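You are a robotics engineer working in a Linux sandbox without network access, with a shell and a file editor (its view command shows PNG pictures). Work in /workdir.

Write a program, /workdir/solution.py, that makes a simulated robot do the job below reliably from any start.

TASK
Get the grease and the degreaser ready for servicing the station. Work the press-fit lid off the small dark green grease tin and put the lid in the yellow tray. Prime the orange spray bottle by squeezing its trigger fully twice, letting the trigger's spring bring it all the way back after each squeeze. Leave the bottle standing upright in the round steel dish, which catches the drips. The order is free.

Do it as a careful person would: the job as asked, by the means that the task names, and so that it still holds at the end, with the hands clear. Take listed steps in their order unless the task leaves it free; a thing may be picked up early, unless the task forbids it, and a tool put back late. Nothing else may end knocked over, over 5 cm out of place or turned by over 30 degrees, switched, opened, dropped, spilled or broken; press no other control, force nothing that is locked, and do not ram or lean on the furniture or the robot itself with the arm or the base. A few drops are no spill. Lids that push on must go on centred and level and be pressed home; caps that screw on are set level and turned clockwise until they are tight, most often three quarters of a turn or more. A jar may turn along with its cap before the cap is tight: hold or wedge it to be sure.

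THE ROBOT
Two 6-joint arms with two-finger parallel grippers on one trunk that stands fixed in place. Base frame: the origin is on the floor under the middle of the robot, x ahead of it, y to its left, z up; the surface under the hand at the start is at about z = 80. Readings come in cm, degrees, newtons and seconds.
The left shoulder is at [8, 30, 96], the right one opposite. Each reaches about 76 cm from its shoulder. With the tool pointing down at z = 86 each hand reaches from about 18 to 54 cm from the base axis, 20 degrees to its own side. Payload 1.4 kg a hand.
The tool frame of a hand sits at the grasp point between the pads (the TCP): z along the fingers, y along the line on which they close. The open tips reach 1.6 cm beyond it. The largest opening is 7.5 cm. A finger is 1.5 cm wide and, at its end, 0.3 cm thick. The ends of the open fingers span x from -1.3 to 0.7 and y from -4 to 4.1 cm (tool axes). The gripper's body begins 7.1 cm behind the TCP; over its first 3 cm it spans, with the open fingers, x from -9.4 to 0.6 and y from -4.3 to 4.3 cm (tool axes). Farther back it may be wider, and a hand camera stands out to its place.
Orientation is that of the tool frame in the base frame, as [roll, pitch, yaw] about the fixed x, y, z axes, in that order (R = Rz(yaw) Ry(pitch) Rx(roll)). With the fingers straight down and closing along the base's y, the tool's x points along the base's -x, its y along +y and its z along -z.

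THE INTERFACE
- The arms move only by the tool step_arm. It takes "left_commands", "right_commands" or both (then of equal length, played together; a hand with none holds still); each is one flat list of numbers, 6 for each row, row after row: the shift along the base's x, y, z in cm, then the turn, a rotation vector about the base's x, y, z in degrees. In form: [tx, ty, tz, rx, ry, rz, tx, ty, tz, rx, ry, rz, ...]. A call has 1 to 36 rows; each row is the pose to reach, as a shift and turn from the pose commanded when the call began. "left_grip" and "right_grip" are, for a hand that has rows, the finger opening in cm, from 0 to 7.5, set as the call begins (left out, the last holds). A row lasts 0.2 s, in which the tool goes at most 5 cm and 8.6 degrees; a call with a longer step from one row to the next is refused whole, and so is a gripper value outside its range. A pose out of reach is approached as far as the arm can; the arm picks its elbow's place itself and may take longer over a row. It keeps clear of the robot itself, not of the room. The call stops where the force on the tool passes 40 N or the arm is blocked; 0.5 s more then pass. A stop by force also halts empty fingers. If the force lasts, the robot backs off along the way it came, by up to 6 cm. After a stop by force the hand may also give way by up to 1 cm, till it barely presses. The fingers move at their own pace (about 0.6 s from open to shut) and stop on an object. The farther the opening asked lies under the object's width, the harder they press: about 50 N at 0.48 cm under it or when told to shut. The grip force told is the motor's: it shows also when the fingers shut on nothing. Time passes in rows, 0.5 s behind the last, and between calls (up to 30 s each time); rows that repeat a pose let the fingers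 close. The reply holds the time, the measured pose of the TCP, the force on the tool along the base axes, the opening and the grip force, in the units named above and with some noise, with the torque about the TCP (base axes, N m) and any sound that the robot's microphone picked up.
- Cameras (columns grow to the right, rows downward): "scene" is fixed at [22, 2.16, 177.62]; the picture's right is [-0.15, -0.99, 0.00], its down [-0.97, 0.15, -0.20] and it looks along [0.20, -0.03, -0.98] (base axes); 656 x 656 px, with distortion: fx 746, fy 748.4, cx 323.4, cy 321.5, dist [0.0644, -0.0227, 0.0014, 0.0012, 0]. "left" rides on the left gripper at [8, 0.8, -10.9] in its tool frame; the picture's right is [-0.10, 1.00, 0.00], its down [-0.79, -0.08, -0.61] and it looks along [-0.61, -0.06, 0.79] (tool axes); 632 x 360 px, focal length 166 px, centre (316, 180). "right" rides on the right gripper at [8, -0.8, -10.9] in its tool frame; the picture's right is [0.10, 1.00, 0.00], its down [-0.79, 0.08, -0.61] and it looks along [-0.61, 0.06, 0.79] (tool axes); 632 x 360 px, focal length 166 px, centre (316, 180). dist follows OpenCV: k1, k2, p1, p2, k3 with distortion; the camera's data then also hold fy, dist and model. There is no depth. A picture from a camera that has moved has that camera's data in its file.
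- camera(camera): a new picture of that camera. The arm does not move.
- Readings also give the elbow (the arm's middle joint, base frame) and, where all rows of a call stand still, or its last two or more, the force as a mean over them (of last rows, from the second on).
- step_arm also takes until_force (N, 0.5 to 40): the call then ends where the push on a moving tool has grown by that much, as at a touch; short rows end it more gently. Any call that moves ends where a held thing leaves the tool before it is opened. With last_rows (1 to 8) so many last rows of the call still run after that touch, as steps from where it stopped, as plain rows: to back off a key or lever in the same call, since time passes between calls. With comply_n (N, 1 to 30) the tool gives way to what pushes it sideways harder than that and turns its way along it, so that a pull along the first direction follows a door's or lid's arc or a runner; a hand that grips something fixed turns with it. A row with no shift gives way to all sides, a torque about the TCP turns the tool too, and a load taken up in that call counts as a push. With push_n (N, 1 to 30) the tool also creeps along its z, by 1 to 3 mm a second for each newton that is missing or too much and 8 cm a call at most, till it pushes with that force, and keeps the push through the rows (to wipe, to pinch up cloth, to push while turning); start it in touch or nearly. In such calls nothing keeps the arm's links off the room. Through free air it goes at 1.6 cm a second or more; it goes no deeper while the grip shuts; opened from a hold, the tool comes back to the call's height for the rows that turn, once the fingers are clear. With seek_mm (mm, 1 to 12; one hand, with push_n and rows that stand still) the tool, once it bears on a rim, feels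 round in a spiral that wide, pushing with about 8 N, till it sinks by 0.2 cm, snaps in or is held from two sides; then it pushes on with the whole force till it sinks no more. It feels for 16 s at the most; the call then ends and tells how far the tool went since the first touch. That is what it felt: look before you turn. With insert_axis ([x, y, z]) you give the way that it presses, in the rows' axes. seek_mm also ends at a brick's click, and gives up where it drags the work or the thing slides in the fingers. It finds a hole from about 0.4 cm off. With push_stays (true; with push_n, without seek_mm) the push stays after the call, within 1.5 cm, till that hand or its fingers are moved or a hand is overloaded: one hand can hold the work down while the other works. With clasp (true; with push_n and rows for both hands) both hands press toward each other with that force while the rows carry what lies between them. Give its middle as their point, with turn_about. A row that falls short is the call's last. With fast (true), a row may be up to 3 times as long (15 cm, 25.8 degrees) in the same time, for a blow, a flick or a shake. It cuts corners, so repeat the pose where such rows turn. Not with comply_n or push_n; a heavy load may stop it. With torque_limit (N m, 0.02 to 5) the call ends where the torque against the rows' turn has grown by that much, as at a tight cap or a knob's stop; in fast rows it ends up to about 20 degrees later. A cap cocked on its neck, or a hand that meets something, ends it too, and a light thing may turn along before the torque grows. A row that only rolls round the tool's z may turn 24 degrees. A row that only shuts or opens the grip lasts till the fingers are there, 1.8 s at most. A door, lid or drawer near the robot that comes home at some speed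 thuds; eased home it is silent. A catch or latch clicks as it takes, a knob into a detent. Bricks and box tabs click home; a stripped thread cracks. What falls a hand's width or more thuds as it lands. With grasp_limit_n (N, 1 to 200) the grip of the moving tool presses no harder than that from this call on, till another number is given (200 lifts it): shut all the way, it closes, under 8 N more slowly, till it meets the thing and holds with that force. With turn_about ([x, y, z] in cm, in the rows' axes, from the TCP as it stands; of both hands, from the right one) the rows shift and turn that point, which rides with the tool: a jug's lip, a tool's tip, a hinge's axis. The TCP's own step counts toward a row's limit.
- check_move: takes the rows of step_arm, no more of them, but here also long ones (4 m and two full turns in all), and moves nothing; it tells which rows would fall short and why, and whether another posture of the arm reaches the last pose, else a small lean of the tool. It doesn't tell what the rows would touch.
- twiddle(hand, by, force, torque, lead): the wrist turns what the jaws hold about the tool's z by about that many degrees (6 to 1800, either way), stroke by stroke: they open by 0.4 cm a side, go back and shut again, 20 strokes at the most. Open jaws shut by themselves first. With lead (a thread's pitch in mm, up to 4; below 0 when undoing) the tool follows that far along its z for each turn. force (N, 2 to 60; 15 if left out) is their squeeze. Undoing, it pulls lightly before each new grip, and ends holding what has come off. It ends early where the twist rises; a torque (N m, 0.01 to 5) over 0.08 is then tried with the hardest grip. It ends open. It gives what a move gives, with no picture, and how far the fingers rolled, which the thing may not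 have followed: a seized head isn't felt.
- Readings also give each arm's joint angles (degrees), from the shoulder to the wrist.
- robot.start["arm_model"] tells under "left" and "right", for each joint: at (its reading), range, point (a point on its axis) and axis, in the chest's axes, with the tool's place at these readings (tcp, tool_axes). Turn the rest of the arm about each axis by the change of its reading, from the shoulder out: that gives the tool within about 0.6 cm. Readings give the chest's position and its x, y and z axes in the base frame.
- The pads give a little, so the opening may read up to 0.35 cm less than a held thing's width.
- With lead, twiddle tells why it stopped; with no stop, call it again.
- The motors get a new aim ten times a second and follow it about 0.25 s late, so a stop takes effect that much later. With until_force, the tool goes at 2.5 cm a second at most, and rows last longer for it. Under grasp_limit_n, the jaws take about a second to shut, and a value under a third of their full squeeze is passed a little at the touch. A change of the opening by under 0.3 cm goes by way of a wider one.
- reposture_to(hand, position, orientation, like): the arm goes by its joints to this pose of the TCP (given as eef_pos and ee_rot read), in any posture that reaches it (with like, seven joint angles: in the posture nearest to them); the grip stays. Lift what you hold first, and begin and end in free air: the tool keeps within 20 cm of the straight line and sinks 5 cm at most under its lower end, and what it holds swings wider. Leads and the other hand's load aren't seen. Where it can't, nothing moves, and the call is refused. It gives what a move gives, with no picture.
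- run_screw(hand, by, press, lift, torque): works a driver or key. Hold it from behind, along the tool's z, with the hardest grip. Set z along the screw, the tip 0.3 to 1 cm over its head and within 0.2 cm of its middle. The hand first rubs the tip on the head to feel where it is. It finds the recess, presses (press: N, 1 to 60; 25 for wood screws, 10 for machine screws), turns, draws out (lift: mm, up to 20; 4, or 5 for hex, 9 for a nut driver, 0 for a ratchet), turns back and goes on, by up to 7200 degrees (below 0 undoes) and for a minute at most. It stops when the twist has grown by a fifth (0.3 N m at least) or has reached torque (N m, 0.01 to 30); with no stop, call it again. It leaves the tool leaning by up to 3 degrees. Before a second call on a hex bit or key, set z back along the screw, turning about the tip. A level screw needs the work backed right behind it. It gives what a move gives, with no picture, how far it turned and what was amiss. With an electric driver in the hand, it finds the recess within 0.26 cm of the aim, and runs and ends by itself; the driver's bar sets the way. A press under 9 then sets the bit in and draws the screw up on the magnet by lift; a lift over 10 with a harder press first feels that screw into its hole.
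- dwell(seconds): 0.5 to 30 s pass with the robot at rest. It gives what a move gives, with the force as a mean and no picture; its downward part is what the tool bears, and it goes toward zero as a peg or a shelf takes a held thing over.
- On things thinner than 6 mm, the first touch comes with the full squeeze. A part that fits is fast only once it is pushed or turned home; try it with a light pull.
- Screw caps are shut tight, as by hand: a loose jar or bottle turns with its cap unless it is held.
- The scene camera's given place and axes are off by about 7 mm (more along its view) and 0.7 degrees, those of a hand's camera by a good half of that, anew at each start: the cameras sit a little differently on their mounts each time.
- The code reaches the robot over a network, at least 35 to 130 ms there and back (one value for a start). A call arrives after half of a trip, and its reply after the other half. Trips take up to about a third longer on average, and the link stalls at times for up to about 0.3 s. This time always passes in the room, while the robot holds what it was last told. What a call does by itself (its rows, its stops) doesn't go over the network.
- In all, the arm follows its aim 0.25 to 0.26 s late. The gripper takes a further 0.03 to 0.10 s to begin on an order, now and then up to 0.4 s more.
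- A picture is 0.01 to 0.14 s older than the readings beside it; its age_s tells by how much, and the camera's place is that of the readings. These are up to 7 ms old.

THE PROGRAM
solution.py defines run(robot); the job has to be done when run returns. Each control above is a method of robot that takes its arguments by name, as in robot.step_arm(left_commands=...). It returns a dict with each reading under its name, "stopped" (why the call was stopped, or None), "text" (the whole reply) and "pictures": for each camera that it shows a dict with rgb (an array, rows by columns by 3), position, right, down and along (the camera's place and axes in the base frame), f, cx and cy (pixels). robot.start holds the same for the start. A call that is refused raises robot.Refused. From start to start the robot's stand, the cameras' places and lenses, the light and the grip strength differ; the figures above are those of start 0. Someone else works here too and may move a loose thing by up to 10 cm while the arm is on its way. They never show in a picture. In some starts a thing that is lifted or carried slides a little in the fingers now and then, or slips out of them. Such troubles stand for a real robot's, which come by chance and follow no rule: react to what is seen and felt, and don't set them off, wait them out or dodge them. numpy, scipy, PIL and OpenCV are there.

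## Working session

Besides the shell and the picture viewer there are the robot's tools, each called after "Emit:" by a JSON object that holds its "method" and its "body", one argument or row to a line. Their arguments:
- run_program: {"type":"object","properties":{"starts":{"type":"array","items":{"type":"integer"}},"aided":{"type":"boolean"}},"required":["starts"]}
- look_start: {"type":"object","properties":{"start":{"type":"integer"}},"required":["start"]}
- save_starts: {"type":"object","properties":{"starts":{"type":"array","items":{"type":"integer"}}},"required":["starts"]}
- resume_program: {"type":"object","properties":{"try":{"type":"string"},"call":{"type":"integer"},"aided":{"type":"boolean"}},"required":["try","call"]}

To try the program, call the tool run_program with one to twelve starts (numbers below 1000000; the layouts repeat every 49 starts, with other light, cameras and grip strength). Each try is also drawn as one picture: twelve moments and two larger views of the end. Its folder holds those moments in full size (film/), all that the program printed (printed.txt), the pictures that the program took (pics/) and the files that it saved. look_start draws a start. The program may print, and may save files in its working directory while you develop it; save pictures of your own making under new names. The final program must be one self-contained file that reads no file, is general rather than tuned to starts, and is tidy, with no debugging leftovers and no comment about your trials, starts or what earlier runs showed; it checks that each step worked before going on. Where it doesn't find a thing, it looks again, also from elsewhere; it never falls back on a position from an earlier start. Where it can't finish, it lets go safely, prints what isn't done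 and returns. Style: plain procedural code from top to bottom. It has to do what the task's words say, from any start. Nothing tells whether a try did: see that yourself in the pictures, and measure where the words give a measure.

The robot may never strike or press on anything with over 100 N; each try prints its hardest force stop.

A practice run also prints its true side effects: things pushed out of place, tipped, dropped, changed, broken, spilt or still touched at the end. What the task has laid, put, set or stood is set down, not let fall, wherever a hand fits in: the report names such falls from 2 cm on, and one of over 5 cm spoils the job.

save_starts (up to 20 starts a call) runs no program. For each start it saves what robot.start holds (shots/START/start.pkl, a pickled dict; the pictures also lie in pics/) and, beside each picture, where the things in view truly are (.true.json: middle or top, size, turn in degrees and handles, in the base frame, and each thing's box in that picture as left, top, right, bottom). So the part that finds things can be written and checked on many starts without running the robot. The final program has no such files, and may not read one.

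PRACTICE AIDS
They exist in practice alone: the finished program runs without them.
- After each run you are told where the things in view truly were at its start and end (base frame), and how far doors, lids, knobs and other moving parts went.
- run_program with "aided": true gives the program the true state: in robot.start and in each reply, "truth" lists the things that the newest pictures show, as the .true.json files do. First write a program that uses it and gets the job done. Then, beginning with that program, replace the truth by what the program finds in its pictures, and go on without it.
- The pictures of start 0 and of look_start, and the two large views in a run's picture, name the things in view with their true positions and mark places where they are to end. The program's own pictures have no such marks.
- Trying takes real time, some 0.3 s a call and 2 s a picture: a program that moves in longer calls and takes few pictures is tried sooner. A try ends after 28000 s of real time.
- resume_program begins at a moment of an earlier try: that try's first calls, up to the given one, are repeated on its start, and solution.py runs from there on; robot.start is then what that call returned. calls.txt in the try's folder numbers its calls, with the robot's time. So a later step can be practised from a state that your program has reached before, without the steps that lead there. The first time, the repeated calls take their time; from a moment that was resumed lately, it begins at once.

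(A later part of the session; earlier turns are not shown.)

Emit:
{"method": "run_program", "body": {
  "starts": [2,4,5,7,8,9,10,11],
  "aided": true
}}

```text
start 2: the program ran to its end; ended at 350 s after 320 calls; force stops 0; side effects: none; picture: runs/018_start2/film.png
truly, at the start (base frame, cm): grease tin middle [48.2, 4.0, 82.5], turned -90.0 degrees; degreaser bottle trigger middle [45.2, -6.1, 98.0], turned to -0.0 degrees (shut 0.0, open 20.0); degreaser bottle middle [45.2, -9.2, 91.2], turned -90.0 degrees; parts dish top [48.0, -26.0, 81.4], turned -90.0 degrees; steel parts dish middle [48.0, -26.0, 82.1], turned -90.0 degrees; reject tray middle [46.0, 18.0, 80.6], turned -90.0 degrees; grease tin lid middle [48.2, 4.0, 84.8], turned -90.0 degrees; wide-bore cylinder body middle [66.6, 30.5, 81.5], turned 82.0 degrees; wide-bore cylinder body middle [66.4, 35.4, 81.5], turned -136.0 degrees; spare end cap middle [66.5, 23.7, 80.7], turned -90.0 degrees; wide-bore cylinder body middle [66.5, 40.7, 81.5], turned 46.0 degrees; spare end cap middle [66.5, 18.7, 80.7], turned -90.0 degrees; wide-bore cylinder body middle [66.5, 45.3, 81.5], turned -99.0 degrees; narrow-bore cylinder body middle [71.6, 30.3, 81.5], turned -42.0 degrees; upper coils middle [71.5, 24.9, 81.7], slid to 0.0 (shut 0.0, open 0.8); coil spring middle [71.5, 24.9, 80.9], turned 153.0 degrees
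truly, at the end (base frame, cm): grease tin middle [48.2, 4.1, 82.5], turned -92.0 degrees; degreaser bottle trigger middle [46.6, -21.8, 99.4], turned to -0.0 degrees (shut 0.0, open 20.0); degreaser bottle middle [47.0, -24.9, 92.6], turned -83.0 degrees; parts dish top [48.0, -26.0, 81.4], turned -90.0 degrees; steel parts dish middle [48.0, -26.0, 82.1], turned -90.0 degrees; grease tin lid middle [45.9, 17.9, 80.8], turned -74.0 degrees; reject tray middle [45.9, 17.4, 80.6], turned -90.0 degrees; wide-bore cylinder body middle [66.4, 35.4, 81.5], turned -136.0 degrees; wide-bore cylinder body middle [66.6, 30.5, 81.5], turned 82.0 degrees; wide-bore cylinder body middle [66.5, 40.7, 81.5], turned 46.0 degrees; spare end cap middle [66.5, 23.7, 80.7], turned -90.0 degrees; wide-bore cylinder body middle [66.5, 45.3, 81.5], turned -99.0 degrees; spare end cap middle [66.5, 18.7, 80.7], turned -90.0 degrees; narrow-bore cylinder body middle [71.5, 35.6, 81.5], turned 164.0 degrees; narrow-bore cylinder body middle [71.6, 30.3, 81.5], turned -42.0 degrees
truly, parts that move: degreaser bottle trigger turns from 0 (shut) to 20 (open) degrees: -0 at the start, -0 to 20 on the way, -0 at the end; upper coils slides from 0 (shut) to 8 (open) mm: 0 at the start, 0 to 0 on the way, 0 at the end; spring feeder slide slides from 0 (shut) to 66 (open) mm: 0 at the start, 0 to 0 on the way, 0 at the end
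t 265.9 # 70 Starting a step anew: the lid was not found
t 277.9 # 77 Starting a step anew: the lid was not found
t 289.3 # 84 Starting a step anew: the lid was not found
t 300.5 # 91 Starting a step anew: the lid was not found
t 315.9 # 100 Starting a step anew: the lid was not found
t 327.0 # 107 Starting a step anew: the lid was not found
t 338.4 # 114 Starting a step anew: the lid was not found
t 349.6 # 121 Starting a step anew: the lid was not found
t 349.6 # 122 Not done: put the lid in the tray

start 4: the program ran to its end; ended at 368 s after 319 calls; force stops 0; side effects: none; picture: runs/018_start4/film.png
truly, at the start (base frame, cm): grease tin middle [53.2, 14.0, 82.5], turned -90.0 degrees; degreaser bottle trigger middle [50.2, 3.9, 98.0], turned to -0.0 degrees (shut 0.0, open 20.0); degreaser bottle middle [50.2, 0.8, 91.2], turned -90.0 degrees; parts dish top [53.0, -16.0, 81.4], turned -90.0 degrees; reject tray middle [51.0, 28.0, 80.6], turned -90.0 degrees; steel parts dish middle [53.0, -16.0, 82.1], turned -90.0 degrees; grease tin lid middle [53.2, 14.0, 84.8], turned -90.0 degrees; spare end cap middle [71.5, 28.7, 80.7], turned -90.0 degrees; wide-bore cylinder body middle [71.4, 45.4, 81.5], turned -136.0 degrees; tray of spare parts middle [76.5, 31.2, 80.6], turned -90.0 degrees; wide-bore cylinder body middle [71.5, 50.7, 81.5], turned 46.0 degrees; tray of empty bodies middle [76.5, 48.0, 80.6], turned -90.0 degrees; wide plastic piston middle [81.4, 33.7, 81.2], turned -90.0 degrees; narrow-bore cylinder body middle [76.7, 50.5, 81.5], turned -116.0 degrees; wide-bore cylinder body middle [81.4, 40.5, 81.5], turned -115.0 degrees
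truly, at the end (base frame, cm): grease tin middle [53.3, 14.1, 82.5], turned -92.0 degrees; degreaser bottle trigger middle [49.7, -12.6, 99.4], turned to -0.0 degrees (shut 0.0, open 20.0); degreaser bottle middle [50.6, -15.5, 92.6], turned -72.0 degrees; parts dish top [53.0, -16.0, 81.4], turned -90.0 degrees; grease tin lid middle [49.3, 28.0, 80.8], turned -74.0 degrees; reject tray middle [49.3, 27.8, 80.6], turned -90.0 degrees; steel parts dish middle [53.0, -16.0, 82.1], turned -90.0 degrees; spare end cap middle [71.5, 33.7, 80.7], turned -90.0 degrees; spare end cap middle [71.5, 28.7, 80.7], turned -90.0 degrees; wide-bore cylinder body middle [71.6, 40.5, 81.5], turned 82.0 degrees
truly, parts that move: degreaser bottle trigger turns from 0 (shut) to 20 (open) degrees: -0 at the start, -0 to 20 on the way, -0 at the end; upper coils slides from 0 (shut) to 8 (open) mm: 0 at the start, 0 to 0 on the way, 0 at the end; spring feeder slide slides from 0 (shut) to 66 (open) mm: 0 at the start, 0 to 0 on the way, 0 at the end
t 282.9 # 67 Starting a step anew: the lid was not found
t 294.9 # 74 Starting a step anew: the lid was not found
t 306.5 # 81 Starting a step anew: the lid was not found
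t 317.9 # 88 Starting a step anew: the lid was not found
t 333.9 # 97 Starting a step anew: the lid was not found
t 345.4 # 104 Starting a step anew: the lid was not found
t 356.9 # 111 Starting a step anew: the lid was not found
t 368.1 # 118 Starting a step anew: the lid was not found
t 368.1 # 119 Not done: put the lid in the tray

start 5: the program ran to its end; ended at 464 s after 390 calls; force stops 0; side effects: grease tin tipped; reject tray was pushed out of place; grease tin was pushed out of place; picture: runs/018_start5/film.png
truly, at the start (base frame, cm): grease tin middle [53.2, 9.0, 82.5], turned -90.0 degrees; degreaser bottle trigger middle [50.2, -1.1, 98.0], turned to -0.0 degrees (shut 0.0, open 20.0); degreaser bottle middle [50.2, -4.2, 91.2], turned -90.0 degrees; parts dish top [53.0, -21.0, 81.4], turned -90.0 degrees; reject tray middle [51.0, 23.0, 80.6], turned -90.0 degrees; steel parts dish middle [53.0, -21.0, 82.1], turned -90.0 degrees; grease tin lid middle [53.2, 9.0, 84.8], turned -90.0 degrees; spare end cap middle [71.5, 28.7, 80.7], turned -90.0 degrees; wide-bore cylinder body middle [71.6, 35.5, 81.5], turned 82.0 degrees; spare end cap middle [71.5, 23.7, 80.7], turned -90.0 degrees; wide-bore cylinder body middle [71.4, 40.4, 81.5], turned -136.0 degrees; wide-bore cylinder body middle [71.5, 45.7, 81.5], turned 46.0 degrees; upper coils middle [76.5, 29.9, 81.7], slid to 0.0 (shut 0.0, open 0.8); upper coils middle [76.5, 27.5, 81.7], slid to 0.0 (shut 0.0, open 0.8); coil spring middle [76.5, 29.9, 80.9], turned 153.0 degrees; coil spring middle [76.5, 27.5, 80.9], turned -12.0 degrees
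truly, at the end (base frame, cm): grease tin middle [53.8, 21.8, 82.5], turned -100.0 degrees; degreaser bottle trigger middle [50.9, -16.4, 99.4], turned to -0.0 degrees (shut 0.0, open 20.0); degreaser bottle middle [51.5, -19.4, 92.6], turned -77.0 degrees; steel parts dish middle [53.0, -21.0, 82.1], turned -90.0 degrees; reject tray middle [56.4, 22.0, 80.6], turned -92.0 degrees; grease tin lid middle [53.7, 14.4, 81.1], turned 39.0 degrees; wide-bore cylinder body middle [71.6, 35.5, 81.5], turned 82.0 degrees; wide-bore cylinder body middle [71.4, 40.4, 81.5], turned -136.0 degrees; spare end cap middle [71.5, 28.7, 80.7], turned -90.0 degrees
truly, parts that move: degreaser bottle trigger turns from 0 (shut) to 20 (open) degrees: -0 at the start, -0 to 20 on the way, -0 at the end; upper coils slides from 0 (shut) to 8 (open) mm: 0 at the start, 0 to 0 on the way, 0 at the end; spring feeder slide slides from 0 (shut) to 66 (open) mm: 0 at the start, 0 to 0 on the way, 0 at the end
t 303.6 # 80 Starting a step anew: the left camera did not find the tray where it was expected
t 317.3 # 83 While letting go: the left arm was stopped: stopped in row 5 (left hand): the arm was blocked; the commanded pose is now the measured one
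t 330.9 # 85 While letting go: the left arm was stopped: stopped in row 4 (left hand): the arm was blocked; the commanded pose is now the measured one
t 342.8 # 87 While letting go: the left arm was stopped: stopped in row 6 (left hand): the arm was blocked; the commanded pose is now the measured one
t 360.3 # 95 Starting a step anew: the lid was not found
t 376.4 # 98 While letting go: the left arm was stopped: stopped in row 5 (left hand): the arm was blocked; the commanded pose is now the measured one
t 405.3 # 105 Starting a step anew: the open tin was not found
t 416.0 # 110 Starting a step anew: the open tin was not found
t 431.1 # 117 Starting a step anew: the open tin was not found
t 441.9 # 122 Starting a step anew: the open tin was not found
t 452.8 # 127 Starting a step anew: the open tin was not found
t 463.6 # 132 Starting a step anew: the open tin was not found
t 463.6 # 133 Not done: put the lid in the tray

start 7: the program ran to its end; ended at 392 s after 355 calls; force stops 0; side effects: none; picture: runs/018_start7/film.png
truly, at the start (base frame, cm): grease tin middle [53.2, 4.0, 82.5], turned -90.0 degrees; degreaser bottle trigger middle [50.2, -6.1, 98.0], turned to -0.0 degrees (shut 0.0, open 20.0); degreaser bottle middle [50.2, -9.2, 91.2], turned -90.0 degrees; parts dish top [53.0, -26.0, 81.4], turned -90.0 degrees; steel parts dish middle [53.0, -26.0, 82.1], turned -90.0 degrees; reject tray middle [51.0, 18.0, 80.6], turned -90.0 degrees; grease tin lid middle [53.2, 4.0, 84.8], turned -90.0 degrees; wide-bore cylinder body middle [71.6, 30.5, 81.5], turned 82.0 degrees; wide-bore cylinder body middle [71.4, 35.4, 81.5], turned -136.0 degrees; spare end cap middle [71.5, 23.7, 80.7], turned -90.0 degrees; wide-bore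 cylinder body middle [71.5, 40.7, 81.5], turned 46.0 degrees; spare end cap middle [71.5, 18.7, 80.7], turned -90.0 degrees; wide-bore cylinder body middle [71.5, 45.3, 81.5], turned -99.0 degrees; narrow-bore cylinder body middle [76.6, 30.3, 81.5], turned -42.0 degrees; upper coils middle [76.5, 24.9, 81.7], slid to 0.0 (shut 0.0, open 0.8); coil spring middle [76.5, 24.9, 80.9], turned 153.0 degrees
truly, at the end (base frame, cm): grease tin middle [53.1, 3.9, 82.5], turned -92.0 degrees; degreaser bottle trigger middle [51.6, -21.5, 99.4], turned to -0.0 degrees (shut 0.0, open 20.0); degreaser bottle middle [51.9, -24.5, 92.6], turned -86.0 degrees; steel parts dish middle [53.0, -26.0, 82.1], turned -90.0 degrees; grease tin lid middle [50.7, 18.5, 80.8], turned -76.0 degrees; reject tray middle [51.2, 18.3, 80.6], turned -90.0 degrees; wide-bore cylinder body middle [71.4, 35.4, 81.5], turned -136.0 degrees; wide-bore cylinder body middle [71.6, 30.5, 81.5], turned 82.0 degrees; wide-bore cylinder body middle [71.5, 40.7, 81.5], turned 46.0 degrees
truly, parts that move: degreaser bottle trigger turns from 0 (shut) to 20 (open) degrees: -0 at the start, -0 to 20 on the way, -0 at the end; upper coils slides from 0 (shut) to 8 (open) mm: 0 at the start, 0 to 0 on the way, 0 at the end; spring feeder slide slides from 0 (shut) to 66 (open) mm: 0 at the start, 0 to 0 on the way, 0 at the end
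t 309.8 # 73 Starting a step anew: the lid was not found
t 321.1 # 80 Starting a step anew: the lid was not found
t 332.1 # 87 Starting a step anew: the lid was not found
t 343.2 # 94 Starting a step anew: the lid was not found
t 357.6 # 103 Starting a step anew: the lid was not found
t 369.0 # 110 Starting a step anew: the lid was not found
t 380.1 # 117 Starting a step anew: the lid was not found
t 391.8 # 124 Starting a step anew: the lid was not found
t 391.8 # 125 Not done: put the lid in the tray

start 8: the program ran to its end; ended at 344 s after 312 calls; force stops 0; side effects: none; picture: runs/018_start8/film.png
truly, at the start (base frame, cm): grease tin middle [48.2, 4.0, 82.5], turned -90.0 degrees; degreaser bottle trigger middle [45.2, -6.1, 98.0], turned to -0.0 degrees (shut 0.0, open 20.0); degreaser bottle middle [45.2, -9.2, 91.2], turned -90.0 degrees; parts dish top [48.0, -26.0, 81.4], turned -90.0 degrees; steel parts dish middle [48.0, -26.0, 82.1], turned -90.0 degrees; reject tray middle [46.0, 18.0, 80.6], turned -90.0 degrees; wide-bore cylinder body middle [66.6, 30.5, 81.5], turned 82.0 degrees; grease tin lid middle [48.2, 4.0, 84.8], turned -90.0 degrees; wide-bore cylinder body middle [66.4, 35.4, 81.5], turned -136.0 degrees; spare end cap middle [66.5, 23.7, 80.7], turned -90.0 degrees; wide-bore cylinder body middle [66.5, 40.7, 81.5], turned 46.0 degrees; spare end cap middle [66.5, 18.7, 80.7], turned -90.0 degrees; wide-bore cylinder body middle [66.5, 45.3, 81.5], turned -99.0 degrees; narrow-bore cylinder body middle [71.6, 30.3, 81.5], turned -42.0 degrees; upper coils middle [71.5, 24.9, 81.7], slid to 0.0 (shut 0.0, open 0.8); narrow-bore cylinder body middle [71.5, 35.6, 81.5], turned 164.0 degrees
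truly, at the end (base frame, cm): grease tin middle [48.3, 4.1, 82.5], turned -92.0 degrees; degreaser bottle trigger middle [45.6, -21.5, 99.4], turned to -0.0 degrees (shut 0.0, open 20.0); degreaser bottle middle [46.4, -24.4, 92.6], turned -75.0 degrees; steel parts dish middle [48.0, -26.0, 82.1], turned -90.0 degrees; grease tin lid middle [46.1, 17.4, 80.8], turned -74.0 degrees; reject tray middle [45.9, 17.3, 80.6], turned -90.0 degrees; wide-bore cylinder body middle [66.4, 35.4, 81.5], turned -136.0 degrees; wide-bore cylinder body middle [66.6, 30.5, 81.5], turned 82.0 degrees; wide-bore cylinder body middle [66.5, 40.7, 81.5], turned 46.0 degrees; spare end cap middle [66.5, 23.7, 80.7], turned -90.0 degrees; wide-bore cylinder body middle [66.5, 45.3, 81.5], turned -99.0 degrees; spare end cap middle [66.5, 18.7, 80.7], turned -90.0 degrees; narrow-bore cylinder body middle [71.5, 35.6, 81.5], turned 164.0 degrees; narrow-bore cylinder body middle [71.6, 30.3, 81.5], turned -42.0 degrees; narrow-bore cylinder body middle [71.7, 40.5, 81.5], turned -116.0 degrees; tray of empty bodies middle [71.5, 38.0, 80.6], turned -90.0 degrees
truly, parts that move: degreaser bottle trigger turns from 0 (shut) to 20 (open) degrees: -0 at the start, -0 to 20 on the way, -0 at the end; upper coils slides from 0 (shut) to 8 (open) mm: 0 at the start, 0 to 0 on the way, 0 at the end; spring feeder slide slides from 0 (shut) to 66 (open) mm: 0 at the start, 0 to 0 on the way, 0 at the end
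t 258.7 # 67 Starting a step anew: the lid was not found
t 270.3 # 74 Starting a step anew: the lid was not found
t 281.8 # 81 Starting a step anew: the lid was not found
t 293.5 # 88 Starting a step anew: the lid was not found
t 309.6 # 97 Starting a step anew: the lid was not found
t 321.0 # 104 Starting a step anew: the lid was not found
t 332.5 # 111 Starting a step anew: the lid was not found
t 343.9 # 118 Starting a step anew: the lid was not found
t 343.9 # 119 Not done: put the lid in the tray

start 9: the program ran to its end; ended at 627 s after 601 calls; force stops 0; side effects: none; picture: runs/018_start9/film.png
truly, at the start (base frame, cm): grease tin middle [58.2, 9.0, 82.5], turned -90.0 degrees; degreaser bottle trigger middle [55.2, -1.1, 98.0], turned to -0.0 degrees (shut 0.0, open 20.0); degreaser bottle middle [55.2, -4.2, 91.2], turned -90.0 degrees; parts dish top [58.0, -21.0, 81.4], turned -90.0 degrees; reject tray middle [56.0, 23.0, 80.6], turned -90.0 degrees; steel parts dish middle [58.0, -21.0, 82.1], turned -90.0 degrees; grease tin lid middle [58.2, 9.0, 84.8], turned -90.0 degrees; spare end cap middle [76.5, 28.7, 80.7], turned -90.0 degrees; wide-bore cylinder body middle [76.6, 35.5, 81.5], turned 82.0 degrees; spare end cap middle [76.5, 23.7, 80.7], turned -90.0 degrees; wide-bore cylinder body middle [76.4, 40.4, 81.5], turned -136.0 degrees; wide-bore cylinder body middle [76.5, 45.7, 81.5], turned 46.0 degrees; upper coils middle [81.5, 27.5, 81.7], slid to 0.0 (shut 0.0, open 0.8); coil spring middle [81.5, 27.5, 80.9], turned -12.0 degrees; upper coils middle [81.2, 22.5, 81.7], slid to 0.0 (shut 0.0, open 0.8); wide-bore cylinder body middle [76.5, 50.3, 81.5], turned -99.0 degrees
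truly, at the end (base frame, cm): grease tin middle [59.2, 9.0, 82.5], turned -102.0 degrees; degreaser bottle trigger middle [55.8, -17.6, 99.4], turned to -0.0 degrees (shut 0.0, open 20.0); degreaser bottle middle [56.7, -20.5, 92.6], turned -74.0 degrees; parts dish top [58.0, -21.0, 81.4], turned -90.0 degrees; reject tray middle [56.0, 23.0, 80.6], turned -90.0 degrees; steel parts dish middle [58.0, -21.0, 82.1], turned -90.0 degrees; grease tin lid middle [59.2, 9.0, 84.8], turned -102.0 degrees
truly, parts that move: degreaser bottle trigger turns from 0 (shut) to 20 (open) degrees: -0 at the start, -0 to 20 on the way, -0 at the end; upper coils slides from 0 (shut) to 8 (open) mm: 0 at the start, 0 to 0 on the way, 0 at the end; spring feeder slide slides from 0 (shut) to 66 (open) mm: 0 at the start, 0 to 0 on the way, 0 at the end
t 163.1 # 45 Starting a step anew: the left camera did not find the tin where it was expected
t 174.1 # 46 While letting go: the left arm was stopped: stopped in row 11 (left hand): the arm was blocked; the commanded pose is now the measured one
t 226.7 # 61 Starting a step anew: the left fingers missed the tin
t 239.1 # 62 While letting go: the left arm was stopped: stopped in row 10 (left hand): the arm was blocked; the commanded pose is now the measured one
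t 280.0 # 75 Starting a step anew: the left camera did not find the tin where it was expected
t 335.1 # 90 Starting a step anew: the left camera did not find the tin where it was expected
t 357.7 # 95 Starting a step anew: the open tin was not found
t 368.8 # 100 Starting a step anew: the open tin was not found
t 379.8 # 105 Starting a step anew: the open tin was not found
t 391.6 # 110 Starting a step anew: the open tin was not found
t 430.0 # 125 Starting a step anew: the left camera did not find the tin where it was expected
t 470.0 # 136 Starting a step anew: the left camera did not find the tin where it was expected
t 504.9 # 146 Starting a step anew: the left camera did not find the tin where it was expected
t 574.1 # 163 Starting a step anew: the left arm was stopped: stopped in row 9 (left hand): the held thing left the tool; the commanded pose is now the measured one
t 593.4 # 168 Starting a step anew: the open tin was not found
t 604.4 # 173 Starting a step anew: the open tin was not found
t 615.6 # 178 Starting a step anew: the open tin was not found
t 626.9 # 183 Starting a step anew: the open tin was not found
t 626.9 # 184 Not done: take the lid off the tin; put the lid in the tray

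start 10: the program ran to its end; ended at 369 s after 330 calls; force stops 0; side effects: none; picture: runs/018_start10/film.png
truly, at the start (base frame, cm): grease tin middle [53.2, 14.0, 82.5], turned -90.0 degrees; degreaser bottle trigger middle [50.2, 3.9, 98.0], turned to -0.0 degrees (shut 0.0, open 20.0); degreaser bottle middle [50.2, 0.8, 91.2], turned -90.0 degrees; parts dish top [53.0, -16.0, 81.4], turned -90.0 degrees; reject tray middle [51.0, 28.0, 80.6], turned -90.0 degrees; steel parts dish middle [53.0, -16.0, 82.1], turned -90.0 degrees; grease tin lid middle [53.2, 14.0, 84.8], turned -90.0 degrees; spare end cap middle [71.5, 28.7, 80.7], turned -90.0 degrees; spare end cap middle [71.5, 33.7, 80.7], turned -90.0 degrees; wide-bore cylinder body middle [71.6, 40.5, 81.5], turned 82.0 degrees; wide-bore cylinder body middle [71.4, 45.4, 81.5], turned -136.0 degrees; upper coils middle [76.2, 27.5, 81.7], slid to 0.0 (shut 0.0, open 0.8); coil spring middle [76.2, 27.5, 80.9], turned 76.0 degrees; upper coils middle [76.5, 32.5, 81.7], slid to 0.0 (shut 0.0, open 0.8); upper coils middle [76.7, 30.0, 81.7], slid to 0.0 (shut 0.0, open 0.8); coil spring middle [76.5, 32.5, 80.9], turned -12.0 degrees
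truly, at the end (base frame, cm): grease tin middle [53.3, 14.1, 82.5], turned -99.0 degrees; degreaser bottle trigger middle [51.8, -11.1, 99.4], turned to -0.0 degrees (shut 0.0, open 20.0); degreaser bottle middle [51.8, -14.2, 92.6], turned -90.0 degrees; grease tin lid middle [51.6, 28.4, 80.8], turned -77.0 degrees; reject tray middle [51.1, 28.7, 80.6], turned -90.0 degrees; steel parts dish middle [53.0, -16.0, 82.1], turned -90.0 degrees; spare end cap middle [71.5, 33.7, 80.7], turned -90.0 degrees; spare end cap middle [71.5, 28.7, 80.7], turned -90.0 degrees; wide-bore cylinder body middle [71.6, 40.5, 81.5], turned 82.0 degrees
truly, parts that move: degreaser bottle trigger turns from 0 (shut) to 20 (open) degrees: -0 at the start, -0 to 20 on the way, -0 at the end; upper coils slides from 0 (shut) to 8 (open) mm: 0 at the start, 0 to 0 on the way, 0 at the end; spring feeder slide slides from 0 (shut) to 66 (open) mm: 0 at the start, 0 to 0 on the way, 0 at the end
t 286.3 # 70 Starting a step anew: the lid was not found
t 297.8 # 77 Starting a step anew: the lid was not found
t 308.8 # 84 Starting a step anew: the lid was not found
t 320.2 # 91 Starting a step anew: the lid was not found
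t 335.2 # 100 Starting a step anew: the lid was not found
t 346.4 # 107 Starting a step anew: the lid was not found
t 357.4 # 114 Starting a step anew: the lid was not found
t 368.6 # 121 Starting a step anew: the lid was not found
t 368.6 # 122 Not done: put the lid in the tray

start 11: the program ran to its end; ended at 409 s after 375 calls; force stops 0; side effects: none; picture: runs/018_start11/film.png
truly, at the start (base frame, cm): grease tin middle [53.2, 9.0, 82.5], turned -90.0 degrees; degreaser bottle trigger middle [50.2, -1.1, 98.0], turned to -0.0 degrees (shut 0.0, open 20.0); degreaser bottle middle [50.2, -4.2, 91.2], turned -90.0 degrees; parts dish top [53.0, -21.0, 81.4], turned -90.0 degrees; reject tray middle [51.0, 23.0, 80.6], turned -90.0 degrees; steel parts dish middle [53.0, -21.0, 82.1], turned -90.0 degrees; grease tin lid middle [53.2, 9.0, 84.8], turned -90.0 degrees; spare end cap middle [71.5, 28.7, 80.7], turned -90.0 degrees; wide-bore cylinder body middle [71.6, 35.5, 81.5], turned 82.0 degrees; spare end cap middle [71.5, 23.7, 80.7], turned -90.0 degrees; wide-bore cylinder body middle [71.4, 40.4, 81.5], turned -136.0 degrees; wide-bore cylinder body middle [71.5, 45.7, 81.5], turned 46.0 degrees; upper coils middle [76.5, 29.9, 81.7], slid to 0.0 (shut 0.0, open 0.8); upper coils middle [76.5, 27.5, 81.7], slid to 0.0 (shut 0.0, open 0.8); coil spring middle [76.5, 29.9, 80.9], turned 153.0 degrees; coil spring middle [76.5, 27.5, 80.9], turned -12.0 degrees
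truly, at the end (base frame, cm): grease tin middle [53.3, 9.0, 82.5], turned -87.0 degrees; degreaser bottle trigger middle [51.0, -18.4, 99.4], turned to -0.0 degrees (shut 0.0, open 20.0); degreaser bottle middle [52.6, -21.0, 92.6], turned -60.0 degrees; grease tin lid middle [51.5, 23.4, 80.8], turned -72.0 degrees; reject tray middle [51.1, 23.5, 80.6], turned -90.0 degrees; steel parts dish middle [53.0, -21.0, 82.1], turned -90.0 degrees; wide-bore cylinder body middle [71.6, 35.5, 81.5], turned 82.0 degrees; wide-bore cylinder body middle [71.4, 40.4, 81.5], turned -136.0 degrees; spare end cap middle [71.5, 28.7, 80.7], turned -90.0 degrees
truly, parts that move: degreaser bottle trigger turns from 0 (shut) to 20 (open) degrees: -0 at the start, -0 to 20 on the way, -0 at the end; upper coils slides from 0 (shut) to 8 (open) mm: 0 at the start, 0 to 0 on the way, 0 at the end; spring feeder slide slides from 0 (shut) to 66 (open) mm: 0 at the start, 0 to 0 on the way, 0 at the end
t 167.6 # 49 Starting a step anew: the right camera did not find the tin where it was expected
t 328.4 # 87 Starting a step anew: the lid was not found
t 339.3 # 94 Starting a step anew: the lid was not found
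t 349.9 # 101 Starting a step anew: the lid was not found
t 361.1 # 108 Starting a step anew: the lid was not found
t 375.7 # 117 Starting a step anew: the lid was not found
t 387.2 # 124 Starting a step anew: the lid was not found
t 398.1 # 131 Starting a step anew: the lid was not found
t 409.0 # 138 Starting a step anew: the lid was not found
t 409.0 # 139 Not done: put the lid in the tray
```

```bash
cd /workdir/runs; for s in 2 4 7; do grep "find#.* lid\|find#.*open tin" 018_start$s/dbg.txt | sed -n 2,4p | cut -c1-150; done; echo; grep -v "r bottle" 018_start5/dbg.txt | cut -c1-220 | sed -n '1,200p' | awk '/find#.* tray/{f=1} f' | head -75
```

```text
find#64 open tin 0.30 [ 53.52 -27.28  80.  ] 0 0.80 [47.4   4.23 80.  ] 0 0.33 [48.04 14.07 80.  ] 0 [[48.2, 4.1, 82.5], -92.0, 0]
find#66 lid 0.32 [ 66.61 -47.15  80.  ] 0 0.37 [67.05 -6.93 80.  ] 0 0.43 [47.34  4.18 80.  ] 0 0.57 [45.19 18.18 80.  ] 0 [[45.9, 17.9, 80.8], -74.0,
find#67 lid 0.34 [ 66.61 -47.13  80.  ] 0 0.36 [68.34 -6.91 80.  ] 0 0.45 [47.16  4.2  80.  ] 0 0.56 [45.2  18.18 80.  ] 0 [[45.9, 17.9, 80.8], -74.0,
find#61 open tin 0.95 [53.33 13.14 80.  ] 0 0.21 [47.91 23.71 80.  ] 0 [[53.3, 14.1, 82.5], -92.0, 0]
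find#63 lid 0.62 [53.29 13.   80.  ] 0 0.64 [49.03 27.1  80.  ] 0 0.61 [72.96  1.88 80.  ] 0 [[49.3, 28.0, 80.8], -74.0, 0]
find#64 lid 0.65 [53.3  13.01 80.  ] 0 0.64 [49.03 27.1  80.  ] 0 0.62 [72.96  1.68 80.  ] 0 [[49.3, 28.0, 80.8], -74.0, 0]
find#67 open tin 0.95 [52.81  3.27 80.  ] 0 0.28 [53.33 20.68 80.  ] 0 [[53.1, 3.9, 82.5], -92.0, 0]
find#69 lid 0.36 [ 74.08 -45.59  80.  ] 0 0.39 [74.19 -7.59 80.  ] 0 0.47 [53.03  3.14 80.  ] 0 0.49 [50.18 17.66 80.  ] 0 [[50.7, 18.5, 80.8], -76.0,
find#70 lid 0.31 [ 74.08 -47.19  80.  ] 0 0.40 [74.2  -7.59 80.  ] 0 0.48 [53.03  3.15 80.  ] 0 0.49 [50.18 17.65 80.  ] 0 [[50.7, 18.5, 80.8], -76.0,

find#37 tray 0.95 [51.3  21.62 80.  ] 0 [[51.0, 23.0, 80.6], -90.0, 0]
find#38 dish 0.63 [ 52.75 -23.    80.  ] 0.0 [[53.0, -21.0, 82.1], -90.0, 0]
find#39 tin 0.31 [ 73.03 -42.88  80.  ] 0 0.44 [72.52 -3.57 80.  ] 0 0.99 [53.43  7.43 80.  ] 0 [[53.2, 9.0, 82.5], -90.0, 0]
see#40 t 149.9 l tin [53.5   8.07 80.14] [0.51 1.05] -25 | 0.94 d 0.7 tip [-3.06 -0.63 10.93] w 7.53 [[53.2, 9.0, 82.5], -90.0, 0]
   settle left [-0.07 -0.02 -0.52] [-0.24 -0.53  0.02]
see#41 t 154.5 l tin [53.47  8.29 80.21] [0.35 1.07] -25 | 0.92 d 0.2 tip [-1.84 -0.22  7.43] w 7.53 [[53.2, 9.0, 82.5], -90.0, 0]
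see#42 t 156.9 l tin [53.58  8.42 80.3 ] [0.22 1.03] -25 | 0.92 d 0.2 tip [-1.92 -0.1   8.08] w 7.53 [[53.2, 9.0, 82.5], -90.0, 0]
see#43 t 160.9 l tin [53.41  8.43 80.2 ] [0.31 0.96] -25 | 0.89 d 0.2 tip [-0.9   0.08  5.67] w 7.53 [[53.2, 9.0, 82.5], -90.0, 0]
see#44 t 164.8 l tin [53.25  8.29 80.23] [0.41 1.04] -25 | 0.85 d 0.2 tip [0.16 0.14 4.08] w 7.53 [[53.2, 9.0, 82.5], -90.0, 0]
grip       l t 168.0 p [52.86, 8.78, 85.61] F [-3.4, 1.9, 0.4] w 4.61 38.4 q [24, 45, 72, 38, 89, 0]  
see#45 t 168.0 l tin [53.28  8.47 80.26] [0.57 0.95] -24 | 0.88 d 0.2 tip [0.15 0.01 3.91] w 4.61 [[53.2, 9.1, 82.5], -90.0, 0]
see#46 t 173.2 l tin [53.51  8.4  87.3 ] [ 7.98 29.52] -35 | 0.84 d 0.1 tip [0.1  0.02 3.96] w 4.61 [[53.7, 9.9, 89.0], -103.0, 33]
see#47 t 178.9 r tin [53.77  9.43 85.7 ] [10.12 30.01] -35 | 0.78 d 1.8 tip [ 0.48 -8.3   0.92] w 7.49 [[53.7, 9.9, 88.9], -103.0, 33]
see#48 t 181.3 r tin [53.7   9.04 85.86] [10.62 29.89] -36 | 0.71 d 0.4 tip [-0.25 -3.36  1.11] w 7.49 [[53.7, 9.9, 88.9], -103.0, 33]
see#49 t 183.2 r tin [53.58  8.82 85.94] [10.53 29.74] -36 | 0.81 d 0.3 tip [ 0.07 -0.98  1.38] w 7.49 [[53.7, 9.9, 88.9], -103.0, 33]
see#50 t 187.1 r tin [53.66  8.88 86.01] [10.5  29.82] -36 | 0.75 d 0.1 tip [-0.07 -1.42  1.05] w 7.49 [[53.7, 10.0, 88.9], -103.0, 33]
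see#51 t 190.6 r tin [53.65  8.79 86.02] [10.72 30.19] -36 | 0.81 d 0.1 tip [-0.08  0.76  1.53] w 7.49 [[53.7, 10.0, 88.9], -103.0, 33]
grip       r t 193.9 p [53.39, 8.99, 87.51] F [-2.7, -2.3, 0.7] w 4.37 38.9 q [38, 44, 93, -21, 80, -17]  
see#52 t 193.9 r tin [53.57  8.76 85.99] [10.65 29.85] -36 | 0.94 d 0.1 tip [0.   0.83 1.55] w 4.37 [[53.6, 10.0, 88.8], -103.0, 33]
see#53 t 193.9 l tin [53.32  8.42 87.06] [ 7.73 29.53] -35 | 0.84 d 0.0 tip [0.13 0.04 3.94] w 4.61 [[53.6, 10.0, 88.8], -103.0, 33]
   gap 0.10 [-2.1, -1.3, -3.0] 4.59 4.36
   gap 0.15 [2.8, -1.3, -1.9] 4.59 4.36
note       l t 202.0 p [54.25, 12.77, 93.29] F [12.3, -0.7, 1.2] w 4.59 49.8 q [8, 45, 62, 49, 46, -14]  ['heard: pop']
   gap 2.52 [5.5, -0.8, 0.2] 4.59 4.36
   gap 3.99 [-1.9, -0.6, -1.2] 4.59 4.36
see#54 t 208.5 l tray [51.91 22.6  79.66] [0.52 1.79] -0 | 0.77 d 1.2 tip [ 0.03 -1.15  9.76] w 4.59 [[51.0, 23.0, 80.6], -90.0, 0]
see#55 t 214.3 l tray [51.93 22.86 79.66] [0.22 2.26] -0 | 0.66 d 0.3 tip [-0.03 -0.45  6.85] w 4.59 [[51.0, 23.0, 80.6], -90.0, 0]
lid down   l t 217.3 p [51.43, 22.9, 82.27] F [0.9, -1.0, 2.4] w 4.59 48.8 q [9, 35, 96, 24, 89, -1]  
[[51.7, 22.8, 81.6], -76.0, 1]
see#57 t 222.2 r open tin [53.61  8.39 87.11] [ 9.81 29.14] -36 | 0.81 d 0.1 tip [-0.01  0.89  1.6 ] w 4.36 [[53.6, 9.6, 90.0], -103.0, 32]
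see#58 t 225.9 l open tin [53.72  7.84 88.  ] [ 6.01 29.68] -34 | 0.95 d 0.5 tip [-3.3  -0.22 11.04] w 6.82 [[53.6, 9.6, 90.0], -103.0, 32]
see#59 t 230.3 l open tin [53.45  7.79 88.14] [ 5.78 29.68] -34 | 0.94 d 0.3 tip [-1.77  0.44  7.77] w 6.82 [[53.6, 9.7, 90.0], -103.0, 32]
see#60 t 233.2 l open tin [53.41  7.79 88.12] [ 5.66 29.66] -34 | 0.94 d 0.0 tip [-0.81  0.09  5.7 ] w 6.82 [[53.6, 9.7, 90.0], -103.0, 32]
see#61 t 234.8 l open tin [53.34  7.87 88.15] [ 5.64 29.61] -34 | 0.94 d 0.1 tip [ 0.   -0.02  3.93] w 6.82 [[53.6, 9.7, 90.0], -103.0, 32]
grip       l t 237.8 p [53.24, 10.99, 92.25] F [-4.0, 1.1, 0.1] w 4.41 38.0 q [10, 40, 73, 38, 50, -10]  
see#62 t 237.8 l open tin [53.34  7.87 88.15] [ 5.61 29.57] -34 | 0.92 d 0.0 tip [-0.12  0.06  3.64] w 4.41 [[53.6, 9.7, 90.0], -103.0, 32]
see#63 t 252.7 l open tin [52.92  8.6  82.48] [3.11 0.74] -24 | 0.91 d 0.2 tip [-0.02  0.02  3.62] w 4.41 [[53.0, 9.2, 84.8], -89.0, 3]
tin down   l t 254.9 p [52.83, 8.69, 85.35] F [6.7, -1.7, 3.3] w 4.41 37.4 q [24, 43, 75, 35, 89, 0]  
[[53.4, 8.9, 82.5], -89.0, 1]
find#65 open tin 0.32 [ 55.42 -29.67  80.  ] 0 0.78 [53.69  7.37 80.  ] 0 0.32 [54.19 24.99 80.  ] 0 [[53.4, 8.9, 82.5], -89.0, 0]
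find#66 tray 0.96 [51.35 21.59 80.  ] 0 [[51.0, 22.9, 80.6], -90.0, 0]
find#67 lid 0.39 [ 74.45 -42.26  80.  ] 0 0.48 [52.48 21.64 80.  ] 0 [[51.6, 22.8, 80.8], -76.0, 0]
find#68 lid 0.38 [ 74.45 -42.25  80.  ] 0 0.48 [51.69 21.44 80.  ] 0 [[51.6, 22.8, 80.8], -76.0, 0]
find#69 lid 0.37 [53.3  22.16 80.  ] 0 0.80 [54.55  7.73 80.  ] 0 [[51.6, 22.8, 80.8], -76.0, 0]
see#70 t 271.3 l lid [54.43  7.78 83.63] [-1.09  1.68] -25 | 0.72 d 3.6 tip [-3.04  0.02  3.96] w 7.51 [[51.6, 22.8, 80.8], -76.0, 0]
see#71 t 273.5 l lid [54.36  7.98 83.62] [-0.96  1.7 ] -25 | 0.72 d 0.2 tip [-1.84 -0.27  4.47] w 7.51 [[51.6, 22.8, 80.8], -76.0, 0]
see#72 t 278.2 l lid [54.26  8.21 83.94] [-0.72  1.71] -25 | 0.72 d 0.4 tip [-0.64 -0.15  1.54] w 7.51 [[51.6, 22.8, 80.8], -76.0, 0]
see#73 t 280.6 l lid [54.33  8.14 83.87] [-0.95  1.73] -25 | 0.71 d 0.1 tip [-1.04 -0.01  2.31] w 7.51 [[51.6, 22.8, 80.8], -76.0, 0]
see#74 t 285.0 l lid [54.12  8.07 83.91] [-0.67  1.55] -25 | 0.72 d 0.2 tip [0.31 0.11 0.32] w 7.51 [[51.6, 22.8, 80.8], -76.0, 0]
see#75 t 288.9 l lid [54.07  7.97 83.99] [-0.71  1.76] -25 | 0.72 d 0.1 tip [-0.1   0.12  0.08] w 7.51 [[51.6, 22.8, 80.8], -76.0, 0]
see#76 t 290.2 l lid [54.11  7.98 84.04] [-0.88  1.71] -25 | 0.73 d 0.1 tip [0.03 0.1  0.28] w 7.51 [[51.6, 22.8, 80.8], -76.0, 0]
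grip       l t 293.7 p [53.61, 8.3, 85.98] F [7.1, -3.1, -0.2] w 4.39 37.3 q [24, 45, 71, 37, 89, 0]  
see#77 t 293.7 l lid [54.08  8.   84.02] [-0.63  1.59] -25 | 0.66 d 0.0 tip [0.18 0.03 0.53] w 4.39 [[51.6, 22.8, 80.8], -76.0, 0]
see#78 t 298.1 l tray [51.89 22.66 79.69] [0.24 2.58] -0 | 0.62 d 1.2 tip [ 0.32 -2.13 10.38] w 4.39 [[51.0, 22.9, 80.6], -90.0, 0]
see#79 t 303.6 l tray [52.31 23.11 78.41] [ 0.23 10.47] -0 | 0.44 d 1.4 tip [-0.57 -1.89  7.77] w 4.39 [[51.0, 22.9, 80.6], -90.0, 0]
Starting a step anew: the left camera did not find the tray where it was expected
           l t 303.6 p [51.09, 22.8, 87.85] F [3.4, -1.2, 0.2] w 4.39 38.1 q [9, 30, 90, 34, 90, -2]  
           r t 303.6 p [32.8, -34.12, 99.52] F [-0.8, 1.3, 1.3] w 7.46 0.1 q [-20, -58, 165, -6, 71, -4]  
see#81 t 306.4 l tray [51.86 22.77 79.61] [-0.33  2.57] 0 | 0.63 d 0.1 tip [ 0.89 -0.54  9.45] w 4.38 [[51.0, 22.9, 80.6], -90.0, 0]
see#82 t 311.0 l tray [51.85 22.85 79.55] [-0.08 10.43] -0 | 0.49 d 0.1 tip [ 0.09 -1.42  6.46] w 4.38 [[51.0, 22.9, 80.6], -90.0, 0]
note       l t 317.3 p [54.87, 22.2, 86.91] F [0.3, -0.6, 2.5] w 4.38 37.2 q [9, 32, 92, 21, 90, 0] stopped in row 5 (left hand): the arm was blocked; the commanded pose is now the measured one ['stops so far: 1', 'stopp
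While letting go: the left arm was stopped: stopped in row 5 (left hand): the arm was blocked; the commanded pose is now the measured one
see#83 t 318.4 l tray [54.89 22.27 79.79] [-1.02  2.37] -0 | 0.51 d 3.1 tip [-3.7   0.45  6.94] w 4.38 [[54.1, 22.4, 80.6], -90.0, 0]
see#84 t 324.3 l tray [55.71 22.45 78.93] [-7.01  7.81] -1 | 0.46 d 1.2 tip [ 0.22 -1.18  7.28] w 4.38 [[54.1, 22.4, 80.6], -90.0, 0]
note       l t 330.9 p [58.6, 21.84, 86.92] F [-1.4, 0.3, 2.3] w 4.38 37.6 q [9, 41, 78, 27, 89, 0] stopped in row 4 (left hand): the arm was blocked; the commanded pose is now the measured one ['stops so far: 2', 'stopp
While letting go: the left arm was stopped: stopped in row 4 (left hand): the arm was blocked; the commanded pose is now the measured one
see#85 t 332.1 l tray [59.53 21.46 79.74] [-1.76  1.25] 0 | 0.52 d 4.0 tip [-3.81  0.89  7.4 ] w 4.38 [[58.7, 21.7, 80.6], -90.0, 0]
see#86 t 336.1 l tray [59.7  21.27 79.74] [-0.15  2.54] -0 | 0.60 d 0.2 tip [-0.16  0.08  6.51] w 4.38 [[58.7, 21.7, 80.6], -90.0, 0]
note       l t 342.8 p [62.22, 21.06, 86.96] F [-3.2, 0.4, 2.9] w 4.38 36.8 q [9, 51, 59, 37, 91, 1] stopped in row 6 (left hand): the arm was blocked; the commanded pose is now the measured one ['stops so far: 3', 'stop
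While letting go: the left arm was stopped: stopped in row 6 (left hand): the arm was blocked; the commanded pose is now the measured one
find#87 open tin 0.31 [64.53 15.11 80.  ] 0 0.34 [ 52.63 -28.28  80.  ] 0 [[61.8, 21.4, 83.7], -71.0, 2]
find#88 open tin 0.25 [56.59 15.18 80.  ] 0 0.28 [ 52.81 -28.28  80.  ] 0 [[29.5, 33.8, 94.1], -63.0, 10]
find#89 open tin 0.60 [46.15 10.62 80.  ] 0 0.27 [53.17 18.39 80.  ] 0 [[28.4, 15.1, 101.2], -80.0, 22]
find#90 tray 0.94 [62.31 19.52 80.  ] -2 [[61.8, 21.2, 80.6], -90.0, 0]
find#91 lid 0.36 [ 74.47 -42.26  80.  ] 0 0.47 [63.46 19.51 80.  ] 0 0.47 [32.25 35.95 80.  ] 0 [[62.4, 21.0, 80.8], -75.0, 0]
```

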